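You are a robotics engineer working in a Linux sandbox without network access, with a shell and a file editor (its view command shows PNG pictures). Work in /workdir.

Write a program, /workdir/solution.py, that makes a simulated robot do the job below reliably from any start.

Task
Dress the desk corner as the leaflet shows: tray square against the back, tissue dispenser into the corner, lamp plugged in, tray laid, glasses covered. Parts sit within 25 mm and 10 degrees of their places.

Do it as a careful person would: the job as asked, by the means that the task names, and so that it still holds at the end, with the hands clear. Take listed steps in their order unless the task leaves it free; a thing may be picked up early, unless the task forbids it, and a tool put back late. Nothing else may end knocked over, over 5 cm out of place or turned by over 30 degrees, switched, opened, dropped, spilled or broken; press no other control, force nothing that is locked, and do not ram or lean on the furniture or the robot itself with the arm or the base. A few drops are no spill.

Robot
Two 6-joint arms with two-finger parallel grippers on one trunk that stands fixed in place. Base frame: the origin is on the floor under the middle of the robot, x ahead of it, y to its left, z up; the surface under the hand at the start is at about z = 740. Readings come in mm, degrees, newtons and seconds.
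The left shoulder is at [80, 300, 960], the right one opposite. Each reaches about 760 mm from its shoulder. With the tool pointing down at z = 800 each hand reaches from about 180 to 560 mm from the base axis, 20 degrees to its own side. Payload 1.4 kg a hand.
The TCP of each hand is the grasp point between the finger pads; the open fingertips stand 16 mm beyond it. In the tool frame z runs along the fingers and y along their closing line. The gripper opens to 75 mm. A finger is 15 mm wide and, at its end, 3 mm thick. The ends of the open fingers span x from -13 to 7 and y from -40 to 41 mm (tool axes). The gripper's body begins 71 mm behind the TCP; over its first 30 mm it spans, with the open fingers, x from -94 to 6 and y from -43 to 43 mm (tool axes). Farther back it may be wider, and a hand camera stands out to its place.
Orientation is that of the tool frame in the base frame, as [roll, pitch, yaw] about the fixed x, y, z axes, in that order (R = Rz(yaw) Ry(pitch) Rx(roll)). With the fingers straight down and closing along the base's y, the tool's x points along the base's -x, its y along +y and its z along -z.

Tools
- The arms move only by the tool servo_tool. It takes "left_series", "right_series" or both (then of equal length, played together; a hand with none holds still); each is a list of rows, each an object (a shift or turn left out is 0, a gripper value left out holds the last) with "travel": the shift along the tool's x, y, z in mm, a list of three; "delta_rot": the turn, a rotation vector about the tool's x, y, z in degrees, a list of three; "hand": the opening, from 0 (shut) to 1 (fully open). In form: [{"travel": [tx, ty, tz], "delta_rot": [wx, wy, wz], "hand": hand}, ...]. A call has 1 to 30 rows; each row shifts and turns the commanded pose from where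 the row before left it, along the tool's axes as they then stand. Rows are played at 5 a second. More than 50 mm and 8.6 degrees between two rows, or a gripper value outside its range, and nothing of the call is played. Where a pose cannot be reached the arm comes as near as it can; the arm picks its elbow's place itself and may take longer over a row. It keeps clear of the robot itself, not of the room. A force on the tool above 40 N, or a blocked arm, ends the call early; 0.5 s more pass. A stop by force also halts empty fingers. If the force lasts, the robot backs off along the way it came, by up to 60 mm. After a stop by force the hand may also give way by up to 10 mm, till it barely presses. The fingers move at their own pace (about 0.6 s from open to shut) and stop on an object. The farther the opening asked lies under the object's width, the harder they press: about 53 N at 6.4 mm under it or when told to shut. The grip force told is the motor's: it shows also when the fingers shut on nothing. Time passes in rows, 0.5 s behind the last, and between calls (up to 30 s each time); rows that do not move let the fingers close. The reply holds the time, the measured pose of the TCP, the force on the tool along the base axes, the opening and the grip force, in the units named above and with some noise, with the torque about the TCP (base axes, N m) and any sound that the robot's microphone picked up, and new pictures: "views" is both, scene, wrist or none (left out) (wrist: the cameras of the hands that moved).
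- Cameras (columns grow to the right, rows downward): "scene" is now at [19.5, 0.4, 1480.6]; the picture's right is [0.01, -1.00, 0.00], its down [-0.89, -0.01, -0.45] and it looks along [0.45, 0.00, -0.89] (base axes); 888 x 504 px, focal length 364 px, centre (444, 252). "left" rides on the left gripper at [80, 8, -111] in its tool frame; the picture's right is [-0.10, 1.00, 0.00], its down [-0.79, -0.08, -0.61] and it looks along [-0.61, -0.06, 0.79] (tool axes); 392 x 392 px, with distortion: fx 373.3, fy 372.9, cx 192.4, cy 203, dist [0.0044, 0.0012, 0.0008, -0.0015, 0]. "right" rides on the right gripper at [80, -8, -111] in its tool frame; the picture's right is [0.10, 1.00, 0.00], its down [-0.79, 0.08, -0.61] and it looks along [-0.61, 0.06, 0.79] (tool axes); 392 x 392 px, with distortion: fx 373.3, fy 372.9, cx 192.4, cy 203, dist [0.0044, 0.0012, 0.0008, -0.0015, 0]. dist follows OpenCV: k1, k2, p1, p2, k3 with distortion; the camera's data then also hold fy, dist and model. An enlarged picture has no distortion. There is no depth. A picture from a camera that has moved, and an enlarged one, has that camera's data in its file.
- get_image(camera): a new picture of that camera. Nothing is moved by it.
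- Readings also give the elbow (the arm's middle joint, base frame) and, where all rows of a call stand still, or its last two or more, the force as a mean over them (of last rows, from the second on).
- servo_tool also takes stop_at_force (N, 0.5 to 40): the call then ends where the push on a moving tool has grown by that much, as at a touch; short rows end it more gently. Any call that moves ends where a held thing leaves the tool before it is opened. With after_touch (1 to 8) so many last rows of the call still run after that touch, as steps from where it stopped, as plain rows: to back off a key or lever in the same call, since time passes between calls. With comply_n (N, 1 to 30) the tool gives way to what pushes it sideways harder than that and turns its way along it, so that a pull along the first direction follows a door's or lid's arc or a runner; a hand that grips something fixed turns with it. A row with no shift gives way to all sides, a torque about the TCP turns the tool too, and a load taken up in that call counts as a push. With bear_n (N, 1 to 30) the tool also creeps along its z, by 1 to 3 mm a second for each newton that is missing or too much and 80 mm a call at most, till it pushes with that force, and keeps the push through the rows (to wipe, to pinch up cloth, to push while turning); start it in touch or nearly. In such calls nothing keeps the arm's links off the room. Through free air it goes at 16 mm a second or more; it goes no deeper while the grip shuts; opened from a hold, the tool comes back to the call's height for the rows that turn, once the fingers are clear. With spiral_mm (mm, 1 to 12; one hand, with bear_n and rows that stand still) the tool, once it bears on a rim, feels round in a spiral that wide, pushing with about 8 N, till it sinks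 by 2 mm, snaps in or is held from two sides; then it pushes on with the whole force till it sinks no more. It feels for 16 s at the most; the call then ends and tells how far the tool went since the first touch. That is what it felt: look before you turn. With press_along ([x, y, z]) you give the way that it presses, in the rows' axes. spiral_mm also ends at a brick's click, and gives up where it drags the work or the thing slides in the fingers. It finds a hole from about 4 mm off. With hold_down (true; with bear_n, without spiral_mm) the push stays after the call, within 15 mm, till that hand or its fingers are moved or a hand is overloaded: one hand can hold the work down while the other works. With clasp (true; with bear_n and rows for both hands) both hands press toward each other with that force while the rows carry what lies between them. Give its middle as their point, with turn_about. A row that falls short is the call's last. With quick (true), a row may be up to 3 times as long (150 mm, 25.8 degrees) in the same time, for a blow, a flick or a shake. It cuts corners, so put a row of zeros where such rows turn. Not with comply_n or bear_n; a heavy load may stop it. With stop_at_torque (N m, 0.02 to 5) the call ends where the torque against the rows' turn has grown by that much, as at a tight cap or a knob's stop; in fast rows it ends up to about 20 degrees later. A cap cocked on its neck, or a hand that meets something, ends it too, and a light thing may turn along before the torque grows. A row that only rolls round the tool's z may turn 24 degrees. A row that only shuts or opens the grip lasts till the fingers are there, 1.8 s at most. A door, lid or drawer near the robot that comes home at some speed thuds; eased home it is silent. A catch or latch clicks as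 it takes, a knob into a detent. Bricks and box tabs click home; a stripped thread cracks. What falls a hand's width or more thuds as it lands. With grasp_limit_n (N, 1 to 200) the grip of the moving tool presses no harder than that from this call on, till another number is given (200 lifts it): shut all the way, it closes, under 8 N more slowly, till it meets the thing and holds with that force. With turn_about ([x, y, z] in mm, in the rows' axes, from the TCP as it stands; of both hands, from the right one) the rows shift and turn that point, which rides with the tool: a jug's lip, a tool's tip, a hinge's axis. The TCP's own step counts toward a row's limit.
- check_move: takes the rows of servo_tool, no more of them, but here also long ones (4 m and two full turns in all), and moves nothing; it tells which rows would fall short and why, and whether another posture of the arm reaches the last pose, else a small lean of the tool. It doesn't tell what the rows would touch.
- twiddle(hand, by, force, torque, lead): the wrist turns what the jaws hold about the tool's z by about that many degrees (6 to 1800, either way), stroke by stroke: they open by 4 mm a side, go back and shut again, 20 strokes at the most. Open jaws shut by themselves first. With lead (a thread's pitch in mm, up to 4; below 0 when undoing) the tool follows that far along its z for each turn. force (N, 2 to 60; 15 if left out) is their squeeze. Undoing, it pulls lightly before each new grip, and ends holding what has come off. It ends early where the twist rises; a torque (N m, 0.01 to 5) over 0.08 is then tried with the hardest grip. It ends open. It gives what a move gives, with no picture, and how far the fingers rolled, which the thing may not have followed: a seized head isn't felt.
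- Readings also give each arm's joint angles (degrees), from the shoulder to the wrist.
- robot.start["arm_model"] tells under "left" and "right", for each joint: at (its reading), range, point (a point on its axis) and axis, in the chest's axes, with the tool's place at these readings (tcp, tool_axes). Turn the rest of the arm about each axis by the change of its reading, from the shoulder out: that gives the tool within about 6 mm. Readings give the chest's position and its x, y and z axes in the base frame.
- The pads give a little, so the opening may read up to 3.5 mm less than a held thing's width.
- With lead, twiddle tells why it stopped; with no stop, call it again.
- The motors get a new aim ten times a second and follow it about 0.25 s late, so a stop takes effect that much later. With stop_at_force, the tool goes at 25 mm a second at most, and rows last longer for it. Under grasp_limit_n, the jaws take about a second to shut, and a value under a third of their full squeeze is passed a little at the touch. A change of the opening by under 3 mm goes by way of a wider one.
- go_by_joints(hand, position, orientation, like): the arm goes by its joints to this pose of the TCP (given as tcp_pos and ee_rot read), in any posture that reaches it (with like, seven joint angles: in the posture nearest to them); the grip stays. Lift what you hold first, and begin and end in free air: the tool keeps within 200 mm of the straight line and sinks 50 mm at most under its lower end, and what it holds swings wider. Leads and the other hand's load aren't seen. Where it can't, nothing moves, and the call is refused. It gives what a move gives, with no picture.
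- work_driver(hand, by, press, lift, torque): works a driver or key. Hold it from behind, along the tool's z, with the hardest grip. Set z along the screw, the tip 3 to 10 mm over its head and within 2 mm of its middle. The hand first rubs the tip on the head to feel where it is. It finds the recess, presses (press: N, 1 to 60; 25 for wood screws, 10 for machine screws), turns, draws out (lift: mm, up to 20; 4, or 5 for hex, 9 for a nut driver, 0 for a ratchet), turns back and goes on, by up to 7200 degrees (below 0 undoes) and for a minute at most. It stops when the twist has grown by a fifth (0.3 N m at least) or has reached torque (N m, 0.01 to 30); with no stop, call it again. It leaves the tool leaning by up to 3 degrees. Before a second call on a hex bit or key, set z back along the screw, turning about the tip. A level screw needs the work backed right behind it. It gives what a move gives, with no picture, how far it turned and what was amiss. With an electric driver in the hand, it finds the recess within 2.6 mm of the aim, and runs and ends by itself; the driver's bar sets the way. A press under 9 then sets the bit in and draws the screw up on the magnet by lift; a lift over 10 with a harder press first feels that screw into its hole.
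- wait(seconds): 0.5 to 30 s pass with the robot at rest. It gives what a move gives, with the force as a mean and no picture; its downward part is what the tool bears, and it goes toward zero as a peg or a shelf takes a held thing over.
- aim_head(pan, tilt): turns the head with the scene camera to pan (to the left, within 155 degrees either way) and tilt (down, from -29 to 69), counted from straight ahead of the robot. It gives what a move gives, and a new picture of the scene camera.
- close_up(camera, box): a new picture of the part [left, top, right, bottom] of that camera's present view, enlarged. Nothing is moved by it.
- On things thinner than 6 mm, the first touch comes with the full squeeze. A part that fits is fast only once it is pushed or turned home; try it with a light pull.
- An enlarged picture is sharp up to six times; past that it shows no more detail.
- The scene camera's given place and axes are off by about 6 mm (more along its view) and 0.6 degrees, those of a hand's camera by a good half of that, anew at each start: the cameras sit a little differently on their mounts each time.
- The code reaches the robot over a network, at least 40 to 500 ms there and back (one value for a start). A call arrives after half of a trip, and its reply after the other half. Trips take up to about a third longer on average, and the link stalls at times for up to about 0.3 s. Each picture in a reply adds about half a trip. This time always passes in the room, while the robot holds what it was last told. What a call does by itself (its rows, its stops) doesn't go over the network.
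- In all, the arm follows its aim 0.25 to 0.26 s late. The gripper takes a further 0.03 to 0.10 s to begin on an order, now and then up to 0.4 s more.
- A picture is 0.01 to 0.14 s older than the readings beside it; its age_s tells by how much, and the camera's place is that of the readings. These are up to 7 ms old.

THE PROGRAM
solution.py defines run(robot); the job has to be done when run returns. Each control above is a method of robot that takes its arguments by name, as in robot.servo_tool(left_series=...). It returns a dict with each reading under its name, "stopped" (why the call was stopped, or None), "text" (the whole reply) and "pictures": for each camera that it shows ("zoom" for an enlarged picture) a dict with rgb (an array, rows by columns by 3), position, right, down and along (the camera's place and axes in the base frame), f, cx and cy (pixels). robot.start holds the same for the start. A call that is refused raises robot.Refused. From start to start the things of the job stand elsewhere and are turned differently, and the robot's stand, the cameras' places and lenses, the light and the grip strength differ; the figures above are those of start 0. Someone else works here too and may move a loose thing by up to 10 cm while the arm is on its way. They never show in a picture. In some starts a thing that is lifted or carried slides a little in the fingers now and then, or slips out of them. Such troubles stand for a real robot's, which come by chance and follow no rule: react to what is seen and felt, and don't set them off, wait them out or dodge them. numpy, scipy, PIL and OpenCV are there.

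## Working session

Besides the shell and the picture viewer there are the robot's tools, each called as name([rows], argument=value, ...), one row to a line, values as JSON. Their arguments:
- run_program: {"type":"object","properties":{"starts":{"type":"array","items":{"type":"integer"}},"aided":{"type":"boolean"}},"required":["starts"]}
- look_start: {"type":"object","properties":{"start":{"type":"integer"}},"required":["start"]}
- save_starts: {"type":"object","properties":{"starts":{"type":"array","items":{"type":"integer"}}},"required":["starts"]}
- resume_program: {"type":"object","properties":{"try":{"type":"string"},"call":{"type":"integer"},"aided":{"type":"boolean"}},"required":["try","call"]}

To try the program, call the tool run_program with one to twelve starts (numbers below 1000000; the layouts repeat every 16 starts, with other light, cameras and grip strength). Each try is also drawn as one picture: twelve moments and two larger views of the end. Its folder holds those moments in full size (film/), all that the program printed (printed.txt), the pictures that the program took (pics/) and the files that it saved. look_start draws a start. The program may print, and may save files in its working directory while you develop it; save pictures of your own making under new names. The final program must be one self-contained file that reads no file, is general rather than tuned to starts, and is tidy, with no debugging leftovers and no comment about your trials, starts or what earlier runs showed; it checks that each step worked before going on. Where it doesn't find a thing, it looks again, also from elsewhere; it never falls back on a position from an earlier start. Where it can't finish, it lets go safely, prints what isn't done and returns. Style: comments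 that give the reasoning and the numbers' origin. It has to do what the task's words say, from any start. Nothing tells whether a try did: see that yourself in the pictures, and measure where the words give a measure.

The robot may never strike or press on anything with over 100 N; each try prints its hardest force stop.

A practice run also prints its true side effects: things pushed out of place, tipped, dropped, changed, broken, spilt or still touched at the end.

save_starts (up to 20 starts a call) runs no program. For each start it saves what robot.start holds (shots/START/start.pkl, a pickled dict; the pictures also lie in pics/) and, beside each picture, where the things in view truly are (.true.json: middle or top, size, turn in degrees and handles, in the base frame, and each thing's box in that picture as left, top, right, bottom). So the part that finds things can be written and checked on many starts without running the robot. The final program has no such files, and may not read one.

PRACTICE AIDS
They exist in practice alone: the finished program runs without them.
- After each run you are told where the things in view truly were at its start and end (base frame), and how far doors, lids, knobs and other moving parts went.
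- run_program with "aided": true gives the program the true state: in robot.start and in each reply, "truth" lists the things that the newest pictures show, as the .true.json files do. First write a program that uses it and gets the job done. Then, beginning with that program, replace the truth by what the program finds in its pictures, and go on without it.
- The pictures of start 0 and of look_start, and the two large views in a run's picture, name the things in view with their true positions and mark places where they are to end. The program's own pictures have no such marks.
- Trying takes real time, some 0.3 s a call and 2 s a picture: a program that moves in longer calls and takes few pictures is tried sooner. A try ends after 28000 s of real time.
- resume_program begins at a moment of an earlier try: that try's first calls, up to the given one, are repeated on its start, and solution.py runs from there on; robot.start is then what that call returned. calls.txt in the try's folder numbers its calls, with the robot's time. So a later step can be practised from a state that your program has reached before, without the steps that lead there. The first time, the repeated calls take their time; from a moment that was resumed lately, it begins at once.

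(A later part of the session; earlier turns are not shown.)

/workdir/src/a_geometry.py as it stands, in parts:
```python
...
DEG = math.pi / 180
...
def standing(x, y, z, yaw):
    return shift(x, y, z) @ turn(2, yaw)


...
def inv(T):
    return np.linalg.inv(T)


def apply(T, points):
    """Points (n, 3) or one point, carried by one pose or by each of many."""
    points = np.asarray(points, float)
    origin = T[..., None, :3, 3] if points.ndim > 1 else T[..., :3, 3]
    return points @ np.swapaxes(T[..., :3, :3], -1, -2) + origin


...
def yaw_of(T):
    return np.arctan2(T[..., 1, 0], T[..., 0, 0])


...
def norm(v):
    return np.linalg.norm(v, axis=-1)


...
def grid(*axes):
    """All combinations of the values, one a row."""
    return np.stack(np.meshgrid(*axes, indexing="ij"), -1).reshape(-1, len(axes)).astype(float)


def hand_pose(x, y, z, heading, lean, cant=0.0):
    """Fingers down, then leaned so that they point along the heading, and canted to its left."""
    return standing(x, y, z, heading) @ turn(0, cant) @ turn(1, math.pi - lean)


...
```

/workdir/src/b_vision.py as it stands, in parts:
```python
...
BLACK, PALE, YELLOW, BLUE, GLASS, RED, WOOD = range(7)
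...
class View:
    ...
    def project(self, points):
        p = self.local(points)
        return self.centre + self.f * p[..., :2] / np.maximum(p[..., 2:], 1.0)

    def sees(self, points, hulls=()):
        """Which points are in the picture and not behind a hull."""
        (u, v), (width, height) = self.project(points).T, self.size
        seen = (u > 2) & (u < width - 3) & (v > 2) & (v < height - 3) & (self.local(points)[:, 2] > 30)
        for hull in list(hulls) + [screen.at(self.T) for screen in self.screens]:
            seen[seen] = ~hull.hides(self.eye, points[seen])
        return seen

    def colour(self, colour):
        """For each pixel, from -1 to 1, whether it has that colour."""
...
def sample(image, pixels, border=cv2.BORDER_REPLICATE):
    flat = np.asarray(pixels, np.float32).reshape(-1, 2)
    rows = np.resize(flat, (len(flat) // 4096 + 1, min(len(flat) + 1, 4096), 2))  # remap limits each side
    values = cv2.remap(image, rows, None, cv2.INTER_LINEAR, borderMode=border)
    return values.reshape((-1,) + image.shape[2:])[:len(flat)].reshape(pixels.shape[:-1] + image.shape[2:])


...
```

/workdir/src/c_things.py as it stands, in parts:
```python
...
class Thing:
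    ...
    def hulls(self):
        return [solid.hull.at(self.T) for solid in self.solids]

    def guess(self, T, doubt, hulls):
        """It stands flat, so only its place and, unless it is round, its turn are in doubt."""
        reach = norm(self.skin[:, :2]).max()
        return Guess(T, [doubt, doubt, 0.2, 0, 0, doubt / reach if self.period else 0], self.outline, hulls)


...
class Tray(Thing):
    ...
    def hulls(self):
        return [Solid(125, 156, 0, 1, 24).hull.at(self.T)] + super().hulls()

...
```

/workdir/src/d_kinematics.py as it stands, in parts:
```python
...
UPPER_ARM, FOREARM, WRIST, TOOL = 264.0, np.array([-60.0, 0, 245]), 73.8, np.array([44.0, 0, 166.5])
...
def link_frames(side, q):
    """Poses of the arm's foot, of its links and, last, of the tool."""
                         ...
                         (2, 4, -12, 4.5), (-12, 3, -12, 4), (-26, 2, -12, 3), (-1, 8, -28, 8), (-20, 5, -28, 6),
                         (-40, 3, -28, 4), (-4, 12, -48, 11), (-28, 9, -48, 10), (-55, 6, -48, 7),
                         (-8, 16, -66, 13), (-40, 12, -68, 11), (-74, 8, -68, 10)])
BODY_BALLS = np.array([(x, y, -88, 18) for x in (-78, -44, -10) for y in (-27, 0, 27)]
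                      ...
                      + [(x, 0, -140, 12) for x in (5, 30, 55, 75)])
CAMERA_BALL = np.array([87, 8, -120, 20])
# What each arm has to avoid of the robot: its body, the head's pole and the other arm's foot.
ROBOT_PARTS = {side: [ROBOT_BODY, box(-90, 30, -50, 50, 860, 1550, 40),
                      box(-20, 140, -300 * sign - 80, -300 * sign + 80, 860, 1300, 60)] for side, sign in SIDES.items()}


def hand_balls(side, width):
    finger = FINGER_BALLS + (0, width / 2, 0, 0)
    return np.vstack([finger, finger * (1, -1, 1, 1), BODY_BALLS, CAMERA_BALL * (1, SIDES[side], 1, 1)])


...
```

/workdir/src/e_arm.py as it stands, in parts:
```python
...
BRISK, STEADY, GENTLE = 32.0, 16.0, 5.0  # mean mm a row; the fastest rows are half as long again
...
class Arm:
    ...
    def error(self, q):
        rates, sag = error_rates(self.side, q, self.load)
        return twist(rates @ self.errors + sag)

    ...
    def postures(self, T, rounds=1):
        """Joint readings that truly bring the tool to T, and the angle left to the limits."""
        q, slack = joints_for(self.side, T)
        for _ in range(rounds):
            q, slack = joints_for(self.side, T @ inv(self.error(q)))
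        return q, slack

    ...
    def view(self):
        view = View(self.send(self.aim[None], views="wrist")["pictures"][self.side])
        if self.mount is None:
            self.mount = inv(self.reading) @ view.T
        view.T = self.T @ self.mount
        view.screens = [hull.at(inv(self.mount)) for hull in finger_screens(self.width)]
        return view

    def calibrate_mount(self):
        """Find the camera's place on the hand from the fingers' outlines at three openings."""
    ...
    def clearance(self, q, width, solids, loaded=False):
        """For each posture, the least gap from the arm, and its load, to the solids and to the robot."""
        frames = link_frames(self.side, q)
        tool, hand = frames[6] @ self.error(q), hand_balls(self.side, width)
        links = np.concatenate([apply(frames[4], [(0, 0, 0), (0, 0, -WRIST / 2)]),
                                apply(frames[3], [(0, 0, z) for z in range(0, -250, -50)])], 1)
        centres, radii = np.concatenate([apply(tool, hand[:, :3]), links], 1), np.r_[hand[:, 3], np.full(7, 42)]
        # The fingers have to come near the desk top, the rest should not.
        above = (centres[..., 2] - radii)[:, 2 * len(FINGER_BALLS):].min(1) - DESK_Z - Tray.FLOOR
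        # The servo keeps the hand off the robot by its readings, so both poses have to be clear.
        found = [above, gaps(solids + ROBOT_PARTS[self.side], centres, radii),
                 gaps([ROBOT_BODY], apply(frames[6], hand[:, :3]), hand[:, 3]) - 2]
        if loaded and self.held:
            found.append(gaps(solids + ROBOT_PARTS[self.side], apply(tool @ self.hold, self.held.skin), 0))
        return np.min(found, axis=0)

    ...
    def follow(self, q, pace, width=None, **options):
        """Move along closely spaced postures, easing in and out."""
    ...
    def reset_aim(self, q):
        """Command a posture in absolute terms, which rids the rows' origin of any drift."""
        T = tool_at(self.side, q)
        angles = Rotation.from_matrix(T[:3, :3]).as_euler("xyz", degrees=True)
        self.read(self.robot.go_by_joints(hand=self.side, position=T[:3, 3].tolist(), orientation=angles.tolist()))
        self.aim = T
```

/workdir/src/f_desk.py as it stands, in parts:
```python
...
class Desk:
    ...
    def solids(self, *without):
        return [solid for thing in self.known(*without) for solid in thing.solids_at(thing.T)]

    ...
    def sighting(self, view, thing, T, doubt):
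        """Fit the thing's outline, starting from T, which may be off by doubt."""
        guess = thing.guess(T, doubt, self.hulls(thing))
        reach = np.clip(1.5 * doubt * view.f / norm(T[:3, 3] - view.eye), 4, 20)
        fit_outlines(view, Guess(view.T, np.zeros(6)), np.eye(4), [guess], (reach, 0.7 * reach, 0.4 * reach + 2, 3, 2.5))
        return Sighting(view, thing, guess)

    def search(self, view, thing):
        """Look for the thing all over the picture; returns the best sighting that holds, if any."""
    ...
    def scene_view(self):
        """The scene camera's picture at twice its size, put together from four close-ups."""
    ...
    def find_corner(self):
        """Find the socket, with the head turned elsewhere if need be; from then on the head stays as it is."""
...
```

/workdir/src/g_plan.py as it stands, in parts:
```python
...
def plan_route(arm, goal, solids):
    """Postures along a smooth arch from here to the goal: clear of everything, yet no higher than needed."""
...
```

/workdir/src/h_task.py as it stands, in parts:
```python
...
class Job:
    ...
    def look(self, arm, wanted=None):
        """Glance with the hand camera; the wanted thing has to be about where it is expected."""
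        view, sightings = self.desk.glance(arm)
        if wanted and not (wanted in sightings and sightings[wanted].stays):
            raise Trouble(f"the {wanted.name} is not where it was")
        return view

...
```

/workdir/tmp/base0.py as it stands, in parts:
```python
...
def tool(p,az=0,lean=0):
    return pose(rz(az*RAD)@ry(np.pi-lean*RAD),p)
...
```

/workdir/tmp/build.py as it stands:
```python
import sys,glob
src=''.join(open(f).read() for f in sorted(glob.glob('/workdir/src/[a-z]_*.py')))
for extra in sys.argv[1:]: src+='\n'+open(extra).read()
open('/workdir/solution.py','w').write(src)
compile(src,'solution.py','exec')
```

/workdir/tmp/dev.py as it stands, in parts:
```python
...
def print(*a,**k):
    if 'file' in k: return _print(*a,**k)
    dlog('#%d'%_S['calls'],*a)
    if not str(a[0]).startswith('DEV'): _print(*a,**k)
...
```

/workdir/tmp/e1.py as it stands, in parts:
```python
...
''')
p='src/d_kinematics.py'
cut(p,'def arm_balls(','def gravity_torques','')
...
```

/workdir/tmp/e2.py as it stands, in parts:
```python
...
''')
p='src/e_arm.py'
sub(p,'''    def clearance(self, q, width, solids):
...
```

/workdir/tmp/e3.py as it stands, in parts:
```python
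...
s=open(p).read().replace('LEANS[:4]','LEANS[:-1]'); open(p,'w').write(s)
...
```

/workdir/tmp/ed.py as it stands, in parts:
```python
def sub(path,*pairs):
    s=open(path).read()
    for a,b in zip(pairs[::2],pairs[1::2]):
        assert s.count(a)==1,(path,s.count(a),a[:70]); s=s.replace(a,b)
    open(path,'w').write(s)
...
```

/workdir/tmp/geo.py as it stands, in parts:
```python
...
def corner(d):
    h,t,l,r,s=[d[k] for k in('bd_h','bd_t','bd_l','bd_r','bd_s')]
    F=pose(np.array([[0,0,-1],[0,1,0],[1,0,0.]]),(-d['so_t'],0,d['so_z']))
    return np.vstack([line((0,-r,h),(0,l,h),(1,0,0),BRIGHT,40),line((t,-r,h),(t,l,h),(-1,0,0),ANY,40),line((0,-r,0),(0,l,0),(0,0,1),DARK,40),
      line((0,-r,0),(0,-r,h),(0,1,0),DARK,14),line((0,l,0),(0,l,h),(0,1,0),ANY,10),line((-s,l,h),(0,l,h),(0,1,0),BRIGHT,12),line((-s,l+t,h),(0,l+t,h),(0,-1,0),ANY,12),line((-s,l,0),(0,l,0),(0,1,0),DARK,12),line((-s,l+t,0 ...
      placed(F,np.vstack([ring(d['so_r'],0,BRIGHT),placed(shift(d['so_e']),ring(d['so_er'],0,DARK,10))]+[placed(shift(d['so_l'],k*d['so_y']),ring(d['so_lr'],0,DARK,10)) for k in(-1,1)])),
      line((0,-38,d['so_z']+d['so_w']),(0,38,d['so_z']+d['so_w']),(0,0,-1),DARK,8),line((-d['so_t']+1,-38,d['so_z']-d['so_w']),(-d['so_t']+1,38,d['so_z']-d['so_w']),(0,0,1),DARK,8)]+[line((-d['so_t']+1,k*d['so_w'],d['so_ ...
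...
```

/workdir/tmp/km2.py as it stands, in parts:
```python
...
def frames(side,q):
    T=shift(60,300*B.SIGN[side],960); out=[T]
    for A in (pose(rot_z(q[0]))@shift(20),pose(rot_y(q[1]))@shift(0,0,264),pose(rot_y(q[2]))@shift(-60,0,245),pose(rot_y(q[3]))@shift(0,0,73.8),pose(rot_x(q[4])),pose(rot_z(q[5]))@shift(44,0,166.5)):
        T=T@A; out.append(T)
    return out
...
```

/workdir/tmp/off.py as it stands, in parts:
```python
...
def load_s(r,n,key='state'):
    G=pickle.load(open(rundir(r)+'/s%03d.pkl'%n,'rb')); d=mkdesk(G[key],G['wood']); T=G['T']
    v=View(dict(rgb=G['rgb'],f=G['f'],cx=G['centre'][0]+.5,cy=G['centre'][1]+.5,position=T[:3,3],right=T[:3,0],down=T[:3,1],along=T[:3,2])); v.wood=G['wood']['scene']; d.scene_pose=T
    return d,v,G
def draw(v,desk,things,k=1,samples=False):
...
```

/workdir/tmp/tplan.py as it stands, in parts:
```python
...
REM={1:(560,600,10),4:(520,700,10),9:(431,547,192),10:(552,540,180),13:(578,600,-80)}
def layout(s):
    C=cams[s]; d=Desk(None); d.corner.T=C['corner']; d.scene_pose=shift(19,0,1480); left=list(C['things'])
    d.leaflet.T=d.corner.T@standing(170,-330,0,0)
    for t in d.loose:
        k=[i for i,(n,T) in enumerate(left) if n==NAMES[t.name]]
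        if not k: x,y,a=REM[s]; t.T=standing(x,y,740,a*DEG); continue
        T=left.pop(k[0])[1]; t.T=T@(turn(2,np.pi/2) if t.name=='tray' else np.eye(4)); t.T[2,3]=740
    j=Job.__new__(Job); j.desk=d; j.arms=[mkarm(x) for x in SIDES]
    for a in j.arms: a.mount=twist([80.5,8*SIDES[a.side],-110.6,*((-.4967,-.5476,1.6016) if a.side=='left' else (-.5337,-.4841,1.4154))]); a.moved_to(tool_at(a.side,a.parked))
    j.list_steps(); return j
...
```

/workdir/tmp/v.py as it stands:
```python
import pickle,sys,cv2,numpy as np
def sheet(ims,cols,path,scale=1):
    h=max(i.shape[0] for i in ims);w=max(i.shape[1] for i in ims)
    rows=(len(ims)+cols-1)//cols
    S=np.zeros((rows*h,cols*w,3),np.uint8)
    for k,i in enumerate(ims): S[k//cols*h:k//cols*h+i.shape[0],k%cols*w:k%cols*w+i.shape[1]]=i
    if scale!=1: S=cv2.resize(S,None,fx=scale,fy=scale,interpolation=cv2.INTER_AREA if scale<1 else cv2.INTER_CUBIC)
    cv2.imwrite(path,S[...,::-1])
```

```bash
cd /workdir; cat > tmp/x4.py <<'E'
def _run(robot):
    job=Job(robot); L,R=job.arms
    for a in job.arms:
        a.follow(np.linspace(a.q, np.r_[a.q[0], a.parked[1:]], 12), BRISK); a.reset_aim(a.parked); a.calibrate_mount()
    job.desk.find_corner()
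    out=[]
    for TL,TR in [(hand_pose(330,250,900,0,0),hand_pose(370,-150,1000,90*DEG,40*DEG)),(hand_pose(330,200,900,0,24*DEG),hand_pose(300,-150,1000,90*DEG,40*DEG))]:
        for a,T in ((L,TL),(R,TR)):
            print(a.side,a.postures(T)[1])
            a.follow(plan_route(a,T,job.desk.solids()),BRISK)
        job.look(L)
        v=R.view(); s=job.desk.scene_view()
        out.append(dict(q=L.q,err=L.error(L.q),qr=R.q,v=(v.rgb,v.f,v.centre,v.T),s=(s.rgb,s.f,s.centre,s.T)))
    _pk.dump(out,open('arm.pkl','wb'))
E
python3 tmp/build.py tmp/dev.py tmp/x4.py
```

```text
(no output)
```

run_program(starts=[0], aided=true)

```text
start 0: the program ran to its end; ended at 64 s after 41 calls; force stops 0; side effects: none; picture: runs/025_start0/film.png
truly, at the start (base frame, mm): guest tray middle [341.0, -30.0, 749.0], turned -98.0 degrees; tissue dispenser middle [357.0, 266.0, 769.0], turned -20.0 degrees; mini water bottle middle [403.0, -491.0, 808.0], turned 53.0 degrees; small tumbler middle [394.0, -308.0, 781.0], turned 101.0 degrees; glass cover middle [225.0, -278.0, 748.0], turned 73.0 degrees; mini water bottle middle [516.0, -370.0, 808.0], turned 84.0 degrees; small tumbler middle [257.0, -481.0, 781.0], turned -46.0 degrees; glass cover middle [234.0, -375.0, 748.0], turned 99.0 degrees; television handset middle [337.0, 576.0, 749.0], turned 86.0 degrees; plug-in lamp middle [289.0, 449.0, 771.0], turned -121.0 degrees; leaflet middle [683.0, -339.0, 873.0], turned -82.0 degrees
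truly, at the end (base frame, mm): guest tray middle [341.0, -30.0, 749.0], turned -98.0 degrees; tissue dispenser middle [357.0, 266.0, 769.0], turned -20.0 degrees; mini water bottle middle [403.0, -491.0, 808.0], turned 53.0 degrees; small tumbler middle [394.0, -308.0, 781.0], turned 101.0 degrees; glass cover middle [225.0, -278.0, 748.0], turned 73.0 degrees; mini water bottle middle [516.0, -370.0, 808.0], turned 84.0 degrees; small tumbler middle [257.0, -481.0, 781.0], turned -46.0 degrees; glass cover middle [234.0, -375.0, 748.0], turned 99.0 degrees; television handset middle [337.0, 576.0, 749.0], turned 86.0 degrees; plug-in lamp middle [289.0, 449.0, 771.0], turned -121.0 degrees
left 0.5165868458002527
right 0.38112118843093
left 0.792058270787094
right 0.4328490127080673
calls 41 cpu 5
```

```bash
cd /workdir; cat > tmp/armpic.py <<'E'
from off import *
D=pickle.load(open('/workdir/runs/025_start0/arm.pkl','rb'))
ims=[]
for d in D:
    fr=link_frames('left',d['q']); tool=fr[6]@d['err']; corr=tool@inv(fr[6]); hand=hand_balls('left',75)
    links=np.concatenate([apply(corr@fr[4],[(0,0,0),(0,0,-WRIST/2)]),apply(corr@fr[3],[(0,0,z) for z in range(0,-250,-50)])])
    C=np.vstack([apply(tool,hand[:,:3]),links]); Rr=np.r_[hand[:,3],np.full(7,42)]
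    rgb,f,c,T=d['v']; k=2.2
    im=cv2.resize(np.clip((rgb/255.)**.6*255,0,255).astype(np.uint8),None,fx=k,fy=k,interpolation=cv2.INTER_CUBIC)
    p=(C-T[:3,3])@T[:3,:3]; u=(c+f*p[:,:2]/p[:,2:]+.5)*k
    for x,r,z in zip(u,Rr,p[:,2]): cv2.circle(im,(int(x[0]),int(x[1])),int(r*f/z*k),(255,0,0),1,cv2.LINE_AA)
    g=apply(corr@fr[4],grid(np.arange(-100,101,20),[0],np.arange(-100,61,20))); p=(g-T[:3,3])@T[:3,:3]; u=(c+f*p[:,:2]/p[:,2:]+.5)*k
    for x in u: cv2.circle(im,(int(x[0]),int(x[1])),2,(0,255,0),-1)
    ims.append(im)
cv2.imwrite('/workdir/tmp/a.png',np.hstack(ims)[...,::-1])
E
cd tmp; python3 armpic.py
```

```text
(no output)
```

View /workdir/tmp/a.png

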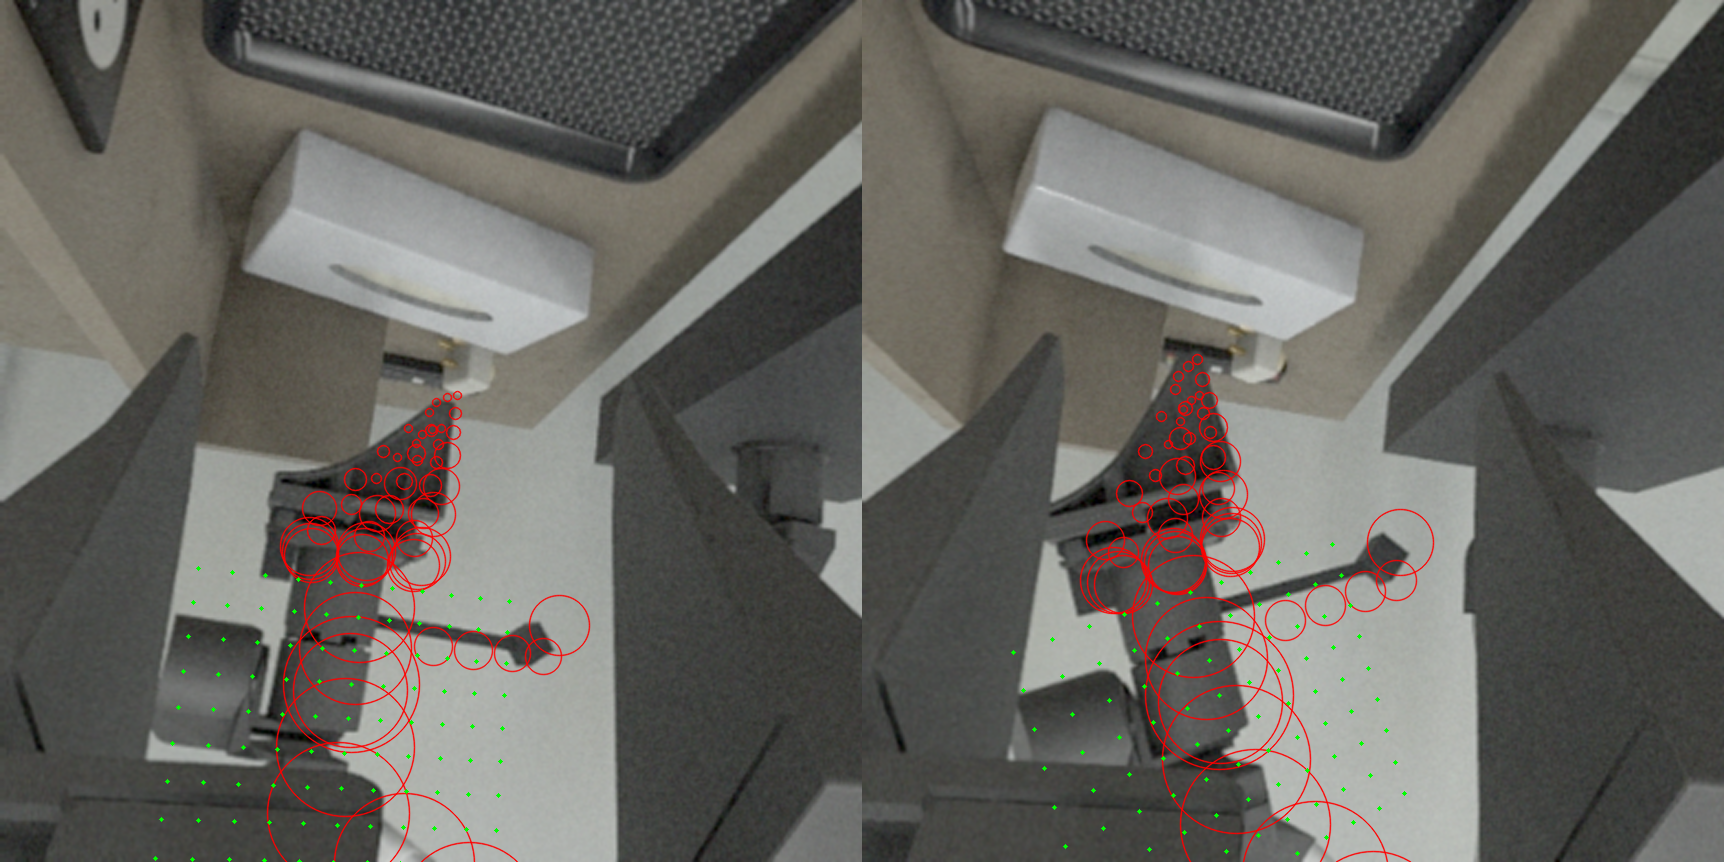

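```bash
cd /workdir; cat > tmp/armpic.py <<'E'
from off import *
D=pickle.load(open('/workdir/runs/025_start0/arm.pkl','rb'))
ims=[]
for d in D:
    fr=link_frames('left',d['q']); tool=fr[6]@d['err']; corr=tool@inv(fr[6]); hand=hand_balls('left',75)
    links=np.concatenate([apply(corr@fr[4],[(0,0,0),(0,0,-WRIST/2),(-62,0,0)]),apply(corr@fr[3],[(0,0,z) for z in range(0,-250,-50)])])
    C=np.vstack([links]); Rr=np.r_[42,42,30,np.full(5,42)]
    rgb,f,c,T=d['s']; k=1.5
    im=cv2.resize(np.clip((rgb/255.)**.6*255,0,255).astype(np.uint8),None,fx=k,fy=k,interpolation=cv2.INTER_CUBIC)
    p=(C-T[:3,3])@T[:3,:3]; u=(c+f*p[:,:2]/p[:,2:]+.5)*k
    for x,r,z in zip(u,Rr,p[:,2]): cv2.circle(im,(int(x[0]),int(x[1])),int(r*f/z*k),(255,0,0),1,cv2.LINE_AA)
    ims.append(im[300:1200,300:1300])
cv2.imwrite('/workdir/tmp/a.png',np.hstack(ims)[...,::-1])
E
cd tmp; python3 armpic.py
```

```text
(no output)
```

View /workdir/tmp/a.png

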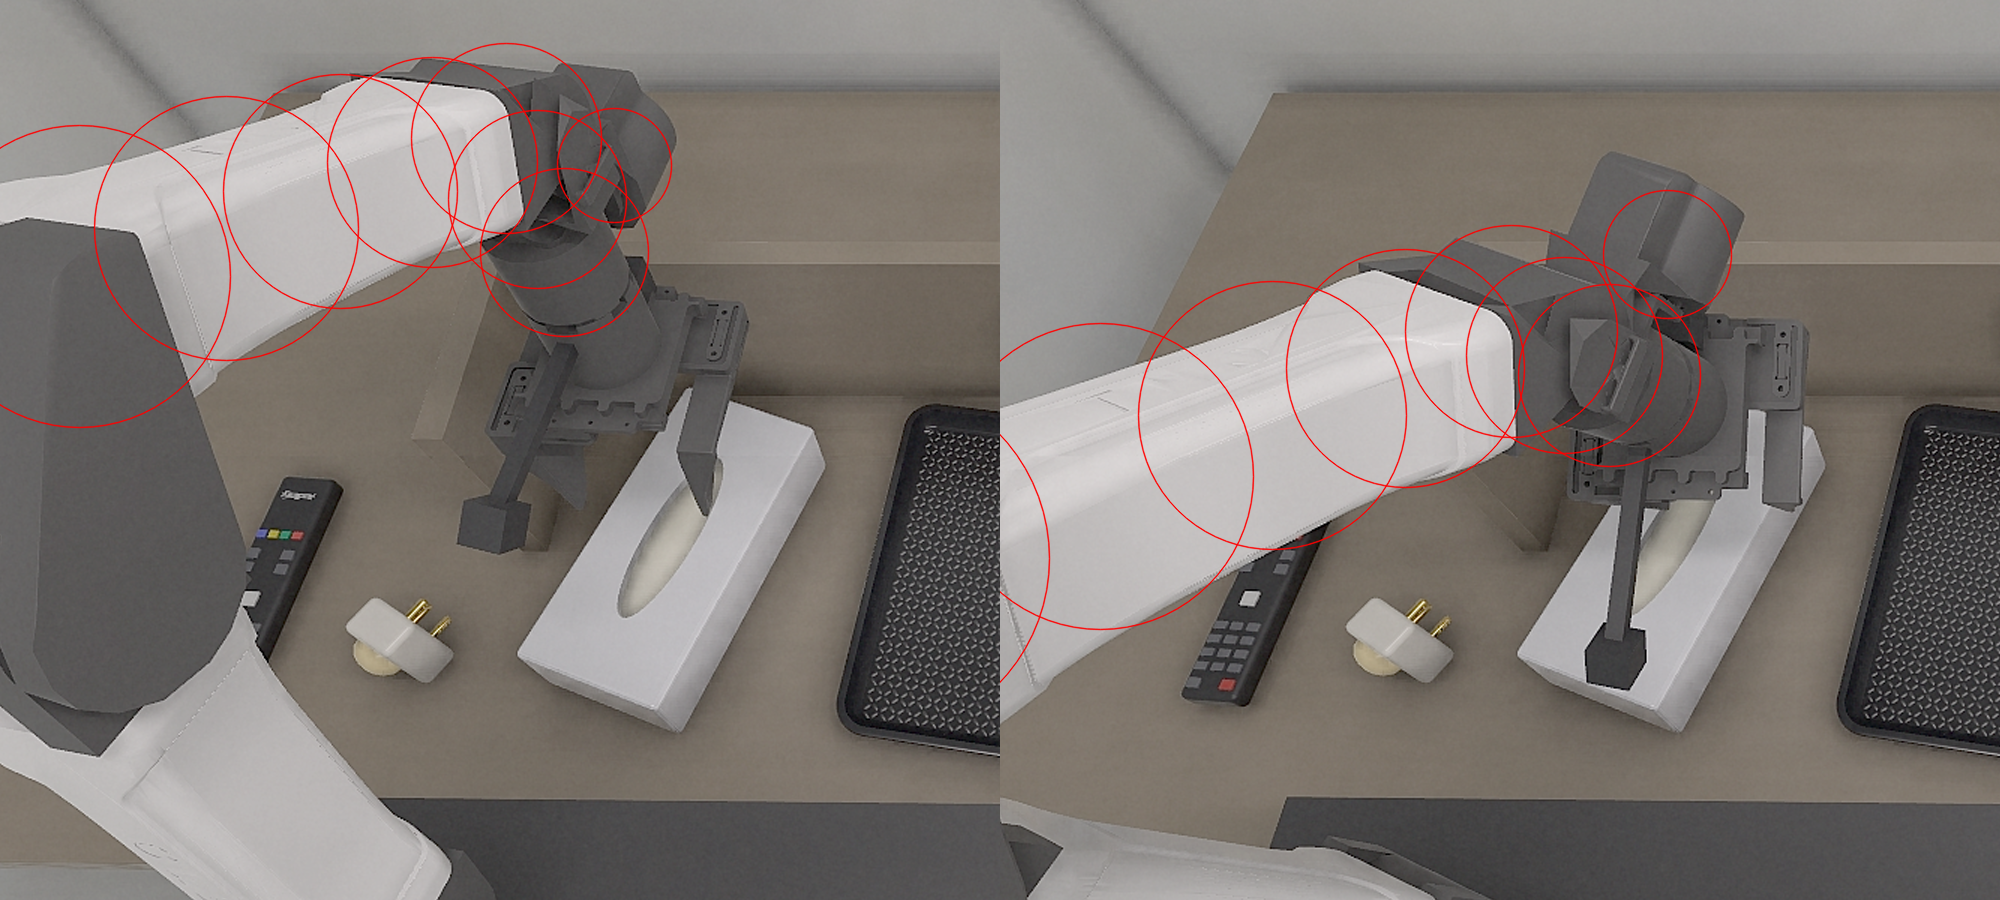

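```bash
cd /workdir; cat tmp/ed.py; cat > tmp/p.py <<'E'
from ed import *
sub('src/d_kinematics.py',
"""(-40, 3, -28, 4), (-4, 12, -48, 11), (-28, 9, -48, 10), (-55, 6, -48, 7),
                         (-8, 16, -66, 13), (-40, 12, -68, 11), (-74, 8, -68, 10)])""",
"""(-40, 3, -28, 4), (-4, 12, -48, 11), (-28, 10, -48, 11), (-55, 8, -50, 9),
                         (-8, 18, -66, 14), (-44, 18, -70, 14), (-80, 18, -70, 14)])""",
"CAMERA_BALL = np.array([87, 8, -120, 20])\n",
"""CAMERA_BALL = np.array([87, 8, -120, 20])
# Balls in the frames of the forearm (3) and of the wrist (4), whose motor stands out 95 mm ahead.
LINK_BALLS = {3: np.array([(0, 0, z, 42) for z in range(0, -250, -50)]),
              4: np.vstack([(0, 0, 0, 42), (0, 0, -37, 42), grid((-55, -78), (-16, 16), (-20, 16), [18])])}
""")
sub('src/e_arm.py',
"""        tool, hand = frames[6] @ self.error(q), hand_balls(self.side, width)
        links = np.concatenate([apply(frames[4], [(0, 0, 0), (0, 0, -WRIST / 2)]),
                                apply(frames[3], [(0, 0, z) for z in range(0, -250, -50)])], 1)
        centres, radii = np.concatenate([apply(tool, hand[:, :3]), links], 1), np.r_[hand[:, 3], np.full(7, 42)]
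""",
"""        tool, hand = frames[6] @ self.error(q), hand_balls(self.side, width)
        parts = [(tool, hand)] + [(tool @ inv(frames[6]) @ frames[k], balls) for k, balls in LINK_BALLS.items()]
        centres = np.concatenate([apply(T, balls[:, :3]) for T, balls in parts], 1)
        radii = np.concatenate([balls[:, 3] for _, balls in parts])
""")
E
PYTHONPATH=tmp python3 tmp/p.py; sed -i 's/a.moved_to(tool_at(a.side,a.parked))/mv(a,tool_at(a.side,a.parked))/g; s/a.moved_to(tool_at/mv(a,tool_at/' tmp/tplan.py; sed -i 's/^def layout(s):/def mv(a,T): a.reading=T; a.q=joints_for(a.side,T)[0]\ndef layout(s):/' tmp/tplan.py; cd tmp; (python3 tplan.py 0 1 2 3 4 5 6 7 > p1.txt 2>&1 & python3 tplan.py 8 9 10 11 12 13 14 15 > p2.txt 2>&1; wait); cat p1.txt p2.txt
```

```text
def sub(path,*pairs):
    s=open(path).read()
    for a,b in zip(pairs[::2],pairs[1::2]):
        assert s.count(a)==1,(path,s.count(a),a[:70]); s=s.replace(a,b)
    open(path,'w').write(s)
def cut(path,start,end,new):
    s=open(path).read(); assert s.count(start)==1,(path,s.count(start),start); i=s.index(start); j=s.index(end,i+len(start)) if end else len(s)
    open(path,'w').write(s[:i]+new+s[j:])
0 13s R:tray[  -1. -160.] n31 c0 | L:tis g2 c3^69 | L:lam g13 c8^115 | R:bot g5 c1^127 | R:bot g4 c1^61 | L(330,554):rem g32 c7^40 | L:rem g12 c1^152 | R:tum g3 c0^57 | R:tum g3 c0^51 | R:cov g1 c4^134 | R:cov g1 c4^125
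1 12s L:tray[ -1. 160.] n31 c5 | L:tis g8 c3^39 | L:lam g13 c8^106 | L:bot g6 c1^72 | R:bot g5 c1^58 | L:rem g20 c1^201 | R:tum g4 c0^88 | R:tum g2 c0^52 | L:cov g4 c4^125 | R:cov g2 c3^126
2 11s L:tray[-129.   -1.] n31 c0 | L(340,369):lam g5 c1^41 | L:tis g2 c3^41 | L:lam g13 c10^104 | R:bot g5 c1^52 | R:bot g4 c1^57 | L:rem g16 c0^117 | R:tum g3 c0^55 | R:tum g5 c1^66 | R:cov g4 c4^130 | R:cov g2 c3^126
3 10s R:tray[-129.    1.] n31 c0 | L:tis g2 c4^40 | L:lam g13 c8^97 | R:bot g5 c1^51 | R:bot g4 c1^53 | L:rem g12 c0^119 | R:tum g3 c0^65 | R:tum g3 c0^52 | R:cov g4 c4^135 | R:cov g2 c3^126
4 10s L:tray[-129.   -3.] n31 c1 | L:tis g8 c4^119 | L:lam g13 c8^116 | L:bot g4 c1^52 | R:bot g5 c1^59 | L:rem g20 c1^202 | L:tum g4 c0^74 | R:tum g5 c1^58 | L:cov g2 c3^124 | R:cov g0 c4^128
5 11s L:tray[129.  47.] n21 c8 | L:tray[-129.   -1.] n31 c0 | L(335,464):lam g5 c1^41 | L:tis g8 c3^40 | L:lam g12 c8^107 | R:bot g5 c1^137 | R:bot g4 c1^59 | L:rem g12 c1^209 | R:tum g3 c0^78 | R:tum g3 c0^59 | R:cov g4 c4^130 | R:cov g2 c4^126
6 11s R:tray[-129.    1.] n31 c0 | L:tis g3 c4^43 | L(345,280):lam g2 c13^39 | R:lam g13 c8^65 | R:bot g6 c1^71 | R:bot g5 c1^64 | L(345,145):rem g40 c7^45 | R:rem g16 c0^67 | R:tum g4 c0^77 | R:tum g3 c0^54 | R:cov g4 c4^131 | R:cov g2 c3^127
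7 9s L:tray[-129.   -1.] n31 c0 | L:tis g2 c3^46 | L:lam g12 c9^114 | R:bot g6 c1^53 | R:bot g4 c1^58 | L:rem g12 c0^195 | R:tum g4 c0^62 | R:tum g4 c1^60 | R:cov g4 c4^136 | R:cov g2 c3^127
8 13s R:tray[129.  -1.] n31 c0 | L:tis g2 c3^43 | L:lam g12 c8^92 | R:bot g6 c1^58 | R:bot g5 c1^64 | L(289,514):rem g0 c8^40 | L:rem g12 c0^94 | R:tum g4 c0^58 | R:tum g3 c0^60 | R:cov g4 c4^137 | R:cov g2 c3^126
9 15s L(374,700):tis g3 c1^215 | R:tray[-129.    4.] n20 c7 | L:tray[   1. -160.] n31 c0 | L:tis g3 c4^209 | L:lam g13 c8^99 | L:bot g5 c1^59 | R:bot g4 c1^68 | L(374,655):rem g210 c21^154 | L:rem g12 c1^210 | R:tum g4 c0^65 | R:tum g2 c0^51 | L:cov g4 c4^125 | R:cov g0 c4^126
10 11s R:tray[-129.    1.] n31 c0 | L:tis g8 c3^40 | L:lam g12 c12^99 | R:bot g6 c1^54 | R:bot g4 c1^55 | L(424,650):rem g44 c8^45 | L:rem g12 c1^146 | R:tum g4 c0^65 | R:tum g2 c0^52 | R:cov g4 c4^131 | R:cov g2 c4^126
11 12s L:tray[ -1. 160.] n31 c0 | L:tis g8 c3^41 | L(284,554):lam g1 c13^39 | L:lam g13 c8^207 | R:bot g5 c1^54 | R:bot g12 c4^226 | L(464,599):rem g44 c8^43 | L:rem g12 c1^205 | R:tum g3 c0^59 | R:tum g3 c0^51 | R:cov g3 c4^130 | R:cov g0 c4^124
Traceback (most recent call last):
  File "/workdir/tmp/tplan.py", line 45, in <module>
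    for s in map(int,sys.argv[1:]): sim(s)
                                    ~~~^^^
  File "/workdir/tmp/tplan.py", line 17, in sim
    j=layout(s); d=j.desk; out=[]
  File "/workdir/tmp/tplan.py", line 7, in layout
    C=cams[s]; d=Desk(None); d.corner.T=C['corner']; d.scene_pose=shift(19,0,1480); left=list(C['things'])
      ~~~~^^^
KeyError: 12
```

```bash
cd /workdir/tmp; cat > lays.py <<'E'
from off import *
import re
NAMES={'tray':'guest tray','tissue dispenser':'tissue dispenser','bottle':'mini water bottle','lamp':'plug-in lamp','cover':'glass cover','remote':'television handset','tumbler':'small tumbler'}
RUN={0:'021_start0',3:'022_start3',1:'022_start1',2:'022_start2',5:'022_start5',6:'022_start6'}
out={}
for s in range(16):
    r=RUN.get(s,'024_start%d'%s); f=sorted(glob.glob('/workdir/runs/%s/s[0-9]*.pkl'%r))[0]
    G=pickle.load(open(f,'rb')); st=[T for n,T,_ in G['after']]; names=[n for n,_,_ in G['after']]
    for k,(n,T) in enumerate(zip(names,st)):
        if T is None:
            for g in sorted(glob.glob('/workdir/runs/%s/[gs][0-9]*.pkl'%r),key=lambda p:p[-7:]):
                tr=[x for x in pickle.load(open(g,'rb'))['truth'] if x['name']==NAMES.get(n) and not any(o is not None and norm(o[:2,3]-x['centre'][:2])<30 for o in st)]
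                if tr: x=tr[0]; st[k]=standing(*x['centre'][:2],740,(x['yaw']+90)*DEG); break
    out[s]=st; c=st[0]
    print(s,'C(%d,%d)'%tuple(c[:2,3]),*['%s?'%n[:3] if T is None else '%s(%d,%d%s)'%(n[:3],*(inv(c)@T)[:2,3],',%d'%(yaw_of(T)/DEG) if n[:3] in 'lea tra tis lam rem' else '') for n,T in zip(names[1:],st[1:])])
pickle.dump(out,open('lays.pkl','wb'))
E
python3 lays.py
```

```text
0 C(510,-9) lea? tra(-166,-20,172) tis(-153,276,159) bot(6,-360) bot(-107,-482) lam(-223,460,-30) cov(-285,-267) cov(-276,-364) rem(-173,586,176) tum(-116,-298) tum(-253,-471)
1 C(510,89) lea(220,-387,0) tra(-181,-8,167) tis(-181,263,173) bot(-53,-302) bot(36,-257) lam(-191,499,-30) cov(-246,-294) cov(-163,-428) rem(-21,453,-170) tum(-25,-449) tum(-152,-296)
2 C(609,-62) lea? tra(-136,-23,0) tis(-195,295,176) bot(-105,-271) bot(-82,-350) lam(-190,414,-2) cov(-269,-295) cov(-289,-420) rem(-189,575,31) tum(-193,-396) tum(-4,-274)
3 C(559,-12) lea(169,-402,15) tra(-168,0,174) tis(-201,305,149) bot(-56,-340) bot(-139,-235) lam(-283,462,-15) cov(-279,-252) cov(-269,-384) rem(-140,502,40) tum(-176,-398) tum(-182,-482)
4 C(509,188) lea? tra(-141,-28,2) tis(-236,317,172) bot(-202,-376) bot(-7,-391) lam(-161,505,1) cov(-268,-262) cov(-300,-378) rem? tum(-100,-315) tum(0,-251)
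5 C(560,-11) lea? tra(-169,-41,86) tis(-145,250,167) bot(-135,-247) bot(-24,-356) lam(-209,406,23) cov(-256,-259) cov(-299,-378) rem(-70,556,-27) tum(-207,-355) tum(-22,-452)
6 C(660,-60) lea(167,-395,-7) tra(-169,1,166) tis(-160,285,169) bot(-37,-354) bot(-127,-402) lam(-278,481,-10) cov(-149,-484) cov(-265,-317) rem(-139,529,-142) tum(-135,-237) tum(-145,-325)
7 C(610,-10) lea(173,-393,1) tra(-149,5,3) tis(-199,275,174) bot(-188,-253) bot(-160,-469) lam(-274,461,0) cov(-296,-425) cov(-290,-295) rem(-153,560,13) tum(-146,-392) tum(-37,-268)
8 C(558,36) lea? tra(-158,-9,172) tis(-196,309,-3) bot(-19,-279) bot(-69,-360) lam(-320,453,0) cov(-160,-460) cov(-178,-368) rem(-149,489,154) tum(-189,-241) tum(-11,-469)
9 C(510,89) lea(182,-345,3) tra(-181,-32,97) tis(-198,259,38) bot(-102,-239) bot(-227,-352) lam(-269,488,-19) cov(-209,-262) cov(-300,-396) rem(-79,457,-167) tum(-145,-350) tum(-253,-486)
10 C(559,36) lea(182,-408,-10) tra(-149,13,176) tis(-192,289,172) bot(-74,-327) bot(-178,-466) lam(-223,455,38) cov(-202,-289) cov(-303,-243) rem(-9,501,178) tum(-41,-459) tum(-265,-471)
11 C(510,-9) lea(164,-419,-4) tra(-182,0,172) tis(-126,298,150) bot(-58,-427) bot(71,-140) lam(-292,473,-25) cov(-287,-254) cov(-251,-364) rem(-45,503,166) tum(-161,-270) tum(-155,-436)
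12 C(559,-12) lea(176,-384,-13) tra(-147,2,174) tis(-165,282,169) bot(-118,-424) bot(-71,-277) lam(-291,431,31) cov(-193,-237) cov(-190,-329) rem(-50,499,44) tum(-85,-352) tum(-280,-446)
13 C(510,89) lea? tra(-183,-21,175) tis(-142,275,168) bot(-117,-346) bot(-83,-255) lam(-156,522,0) cov(-257,-262) cov(-285,-353) rem(66,511,-79) tum(-219,-442) tum(-24,-338)
14 C(510,-60) lea? tra(-163,42,173) tis(-128,320,5) bot(-112,-404) bot(-14,-405) lam(-309,477,-16) cov(-172,-291) cov(-272,-234) rem(-48,514,-70) tum(-80,-213) tum(-234,-483)
15 C(610,-10) lea(217,-364,4) tra(-169,10,0) tis(-181,288,4) bot(-161,-398) bot(-69,-269) lam(-281,463,-1) cov(-258,-242) cov(-288,-323) rem(-97,493,-19) tum(-205,-508) tum(-167,-256)
```

```bash
cd /workdir; grep -n -E "bottle" runs/024_start11/dev.txt | head; awk -F'[# ]' '$2>=228 && $2<=275' runs/024_start11/dev.txt | cut -c1-250 | head -20; cat tmp/sh.py
```

```text
61:#169 DEV move right bottle 0.7 [446.4  95.  744. ] True 5
64:#179 DEV took bottle 48.0 [-1.7 -0.2  0. ]
67:#190 DEV put bottle [ 1.6 -0.1  1.4  0.1 -0.2 -0. ]
70:#201 DEV move right bottle 5.2 [ 446.5 -115.   744. ] True 13
73:#207 the bottle is not where it was
75:#217 DEV move right bottle 5.2 [ 446.5 -115.   744. ] True 13
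78:#223 the bottle is not where it was
80:#233 DEV move right bottle 5.2 [ 446.5 -115.   744. ] True 13
83:#239 the bottle is not where it was
85:#249 DEV move right bottle 5.2 [ 446.5 -115.   744. ] True 13
#233 s046 tra(4,-0,-0,0d) tis(-0,0,-0,-0d) bot(0,-0,1) bot(1,-1,0) lam(1,-0,-1,-1d tilt89) cov(1,0,1) cov(-0,-1,1) rem(2,1,0,0d) tum(1,-1,-0) tum(-0,-1,-0)
#233 DEV move right bottle 5.2 [ 446.5 -115.   744. ] True 13
#237 g047 r [ 543. -153.  934.] d [ 0.1 -0.1  0.1] [ 0. -0. -0.] n20 sh0.95 u1.2 bot:1.0/0.9/0.5(1,-0,0)
#239 g048 r [ 559. -153.  902.] d [-0.1  0.   0.1] [ 0.  0. -0.] n6 sh1.00 u0.5
#239 the bottle is not where it was
#249 s049 tra(4,-0,-0,0d) tis(-0,0,-0,-0d) bot(0,-0,1) bot(1,-1,0) lam(1,-0,-0,-0d tilt89) cov(1,0,1) cov(-0,-1,1) rem(2,1,0,0d) tum(0,-1,-0) tum(-0,-1,-0)
#249 DEV move right bottle 5.2 [ 446.5 -115.   744. ] True 13
#253 g050 r [ 543. -151.  935.] d [ 0.1 -0.   0. ] [-0.1 -0.  -0.1] n20 sh0.95 u0.9 bot:1.0/0.9/0.5(1,-0,0)
#255 g051 r [ 558. -151.  903.] d [0. 0. 0.] [ 0.  0. -0.] n6 sh1.00 u0.5
#255 the bottle is not where it was
#265 s052 tra(4,-0,-0,0d) tis(-0,0,-0,-0d) bot(0,-0,1) bot(1,-1,0) lam(1,-0,-0,-0d tilt89) cov(1,0,1) cov(-0,-1,1) rem(2,1,0,0d) tum(1,-1,-0) tum(-0,-1,-0)
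#265 DEV move right bottle 5.2 [ 446.5 -115.   744. ] True 13
#269 g053 r [ 544. -150.  937.] d [-0.9 -0.5 -0.4] [ 0.  -0.   0.1] n21 sh0.95 u1.0 bot:1.0/0.9/0.5(1,-0,0)
#271 g054 r [ 559. -150.  904.] d [ 0.7 -0.2  1. ] [ 0. -0. -0.] n6 sh1.00 u0.4
#271 the bottle is not where it was
import sys,glob;sys.path.insert(0,'/workdir/tmp')
from v import *
d=glob.glob('/workdir/runs/%03d_*'%int(sys.argv[1]))[0] if sys.argv[1].isdigit() else '/workdir/runs/'+sys.argv[1]
ims=[]
for a in sys.argv[2:]:
    if a.startswith('x'): continue
    lo,_,hi=a.partition('-')
    for n in range(int(lo),int(hi or lo)+1):
        for f in glob.glob(d+'/[gs]%03d.jpg'%n):
            if hi and '/s' in f[-9:]: continue
            im=cv2.imread(f)[...,::-1].copy(); cv2.putText(im,str(n),(5,25),0,.9,(255,255,0),2); ims.append(im)
sc=[float(a[1:]) for a in sys.argv if a.startswith('x')]
big=ims[0].shape[1]>1000
sheet(ims,min(len(ims),1 if big else 4 if len(ims)>6 else 3),'/workdir/tmp/a.png',sc[0] if sc else 1 if big else .75)
```

```bash
cd /workdir; python3 tmp/sh.py 024_start11 47 48 x1
```

```text
(no output)
```

View /workdir/tmp/a.png

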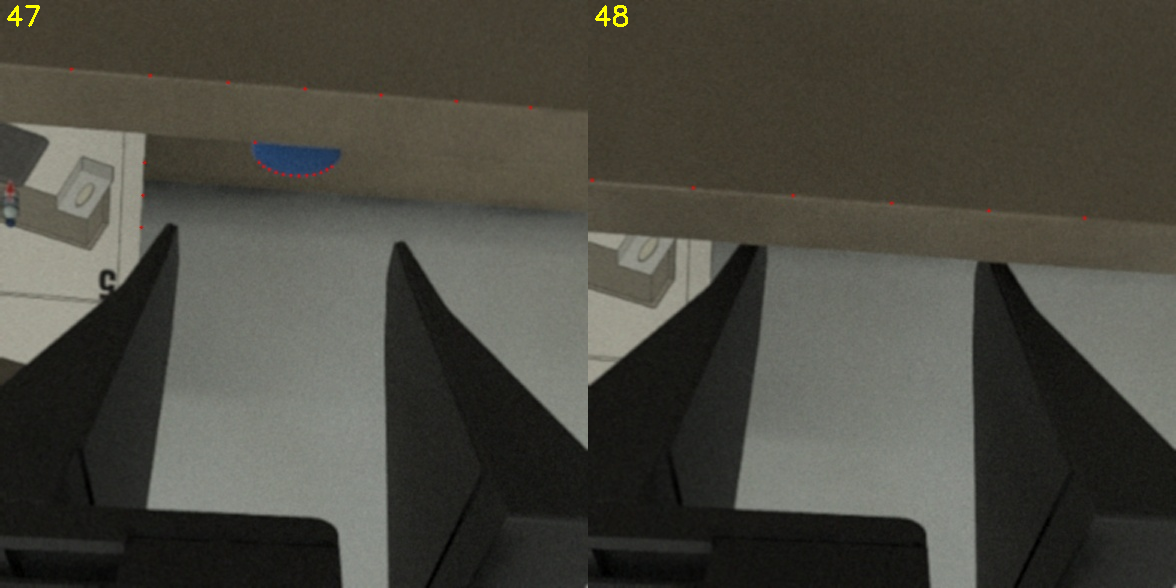

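```bash
cd /workdir/tmp; cat > q.py <<'E'
from off import *
RUN={0:'021_start0',3:'022_start3',1:'022_start1',2:'022_start2',5:'022_start5',6:'022_start6'}
ims=[]
for s in range(16):
    r=RUN.get(s,'024_start%d'%s); f=sorted(glob.glob('/workdir/runs/%s/s[0-9]*.pkl'%r))[0]
    d,v,G=load_s(r,int(f[-7:-4]),'after'); x=[x for x in G['truth'] if x['name']=='leaflet'][0]
    T=standing(*x['centre'][:2],740,(x['yaw']+90)*DEG); was=d.leaflet.T; d.leaflet.T=None
    S=d.sighting(v,d.leaflet,T,7); found=d.search(v,d.leaflet); d.leaflet.T=S.T
    a=apply(T,d.leaflet.anchor[0])
    print(s,was is not None,found is not None,(inv(d.corner.T)@T)[:2,3],x['yaw']+90,'col %.2f share %.2f vis %.2f'%(S.colour,S.guess.share,S.visible),(S.T-T)[:2,3],v.sees(a[None],d.hulls(d.leaflet)),sample(v.colour(PALE),v.project(a[None])),sample(v.shade,v.project(a[None]))*100-v.wood*100)
    if s in (0,2,4,5): ims.append(draw(v,d,[d.leaflet],1,True)[50:550,850:1500])
sheet(ims,2,'/workdir/tmp/a.png',1)
E
python3 q.py
```

```text
Traceback (most recent call last):
  File "/workdir/tmp/q.py", line 6, in <module>
    d,v,G=load_s(r,int(f[-7:-4]),'after'); x=[x for x in G['truth'] if x['name']=='leaflet'][0]
                                             ~~~~~~~~~~~~~~~~~~~~~~~~~~~~~~~~~~~~~~~~~~~~~~~^^^
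IndexError: list index out of range
```

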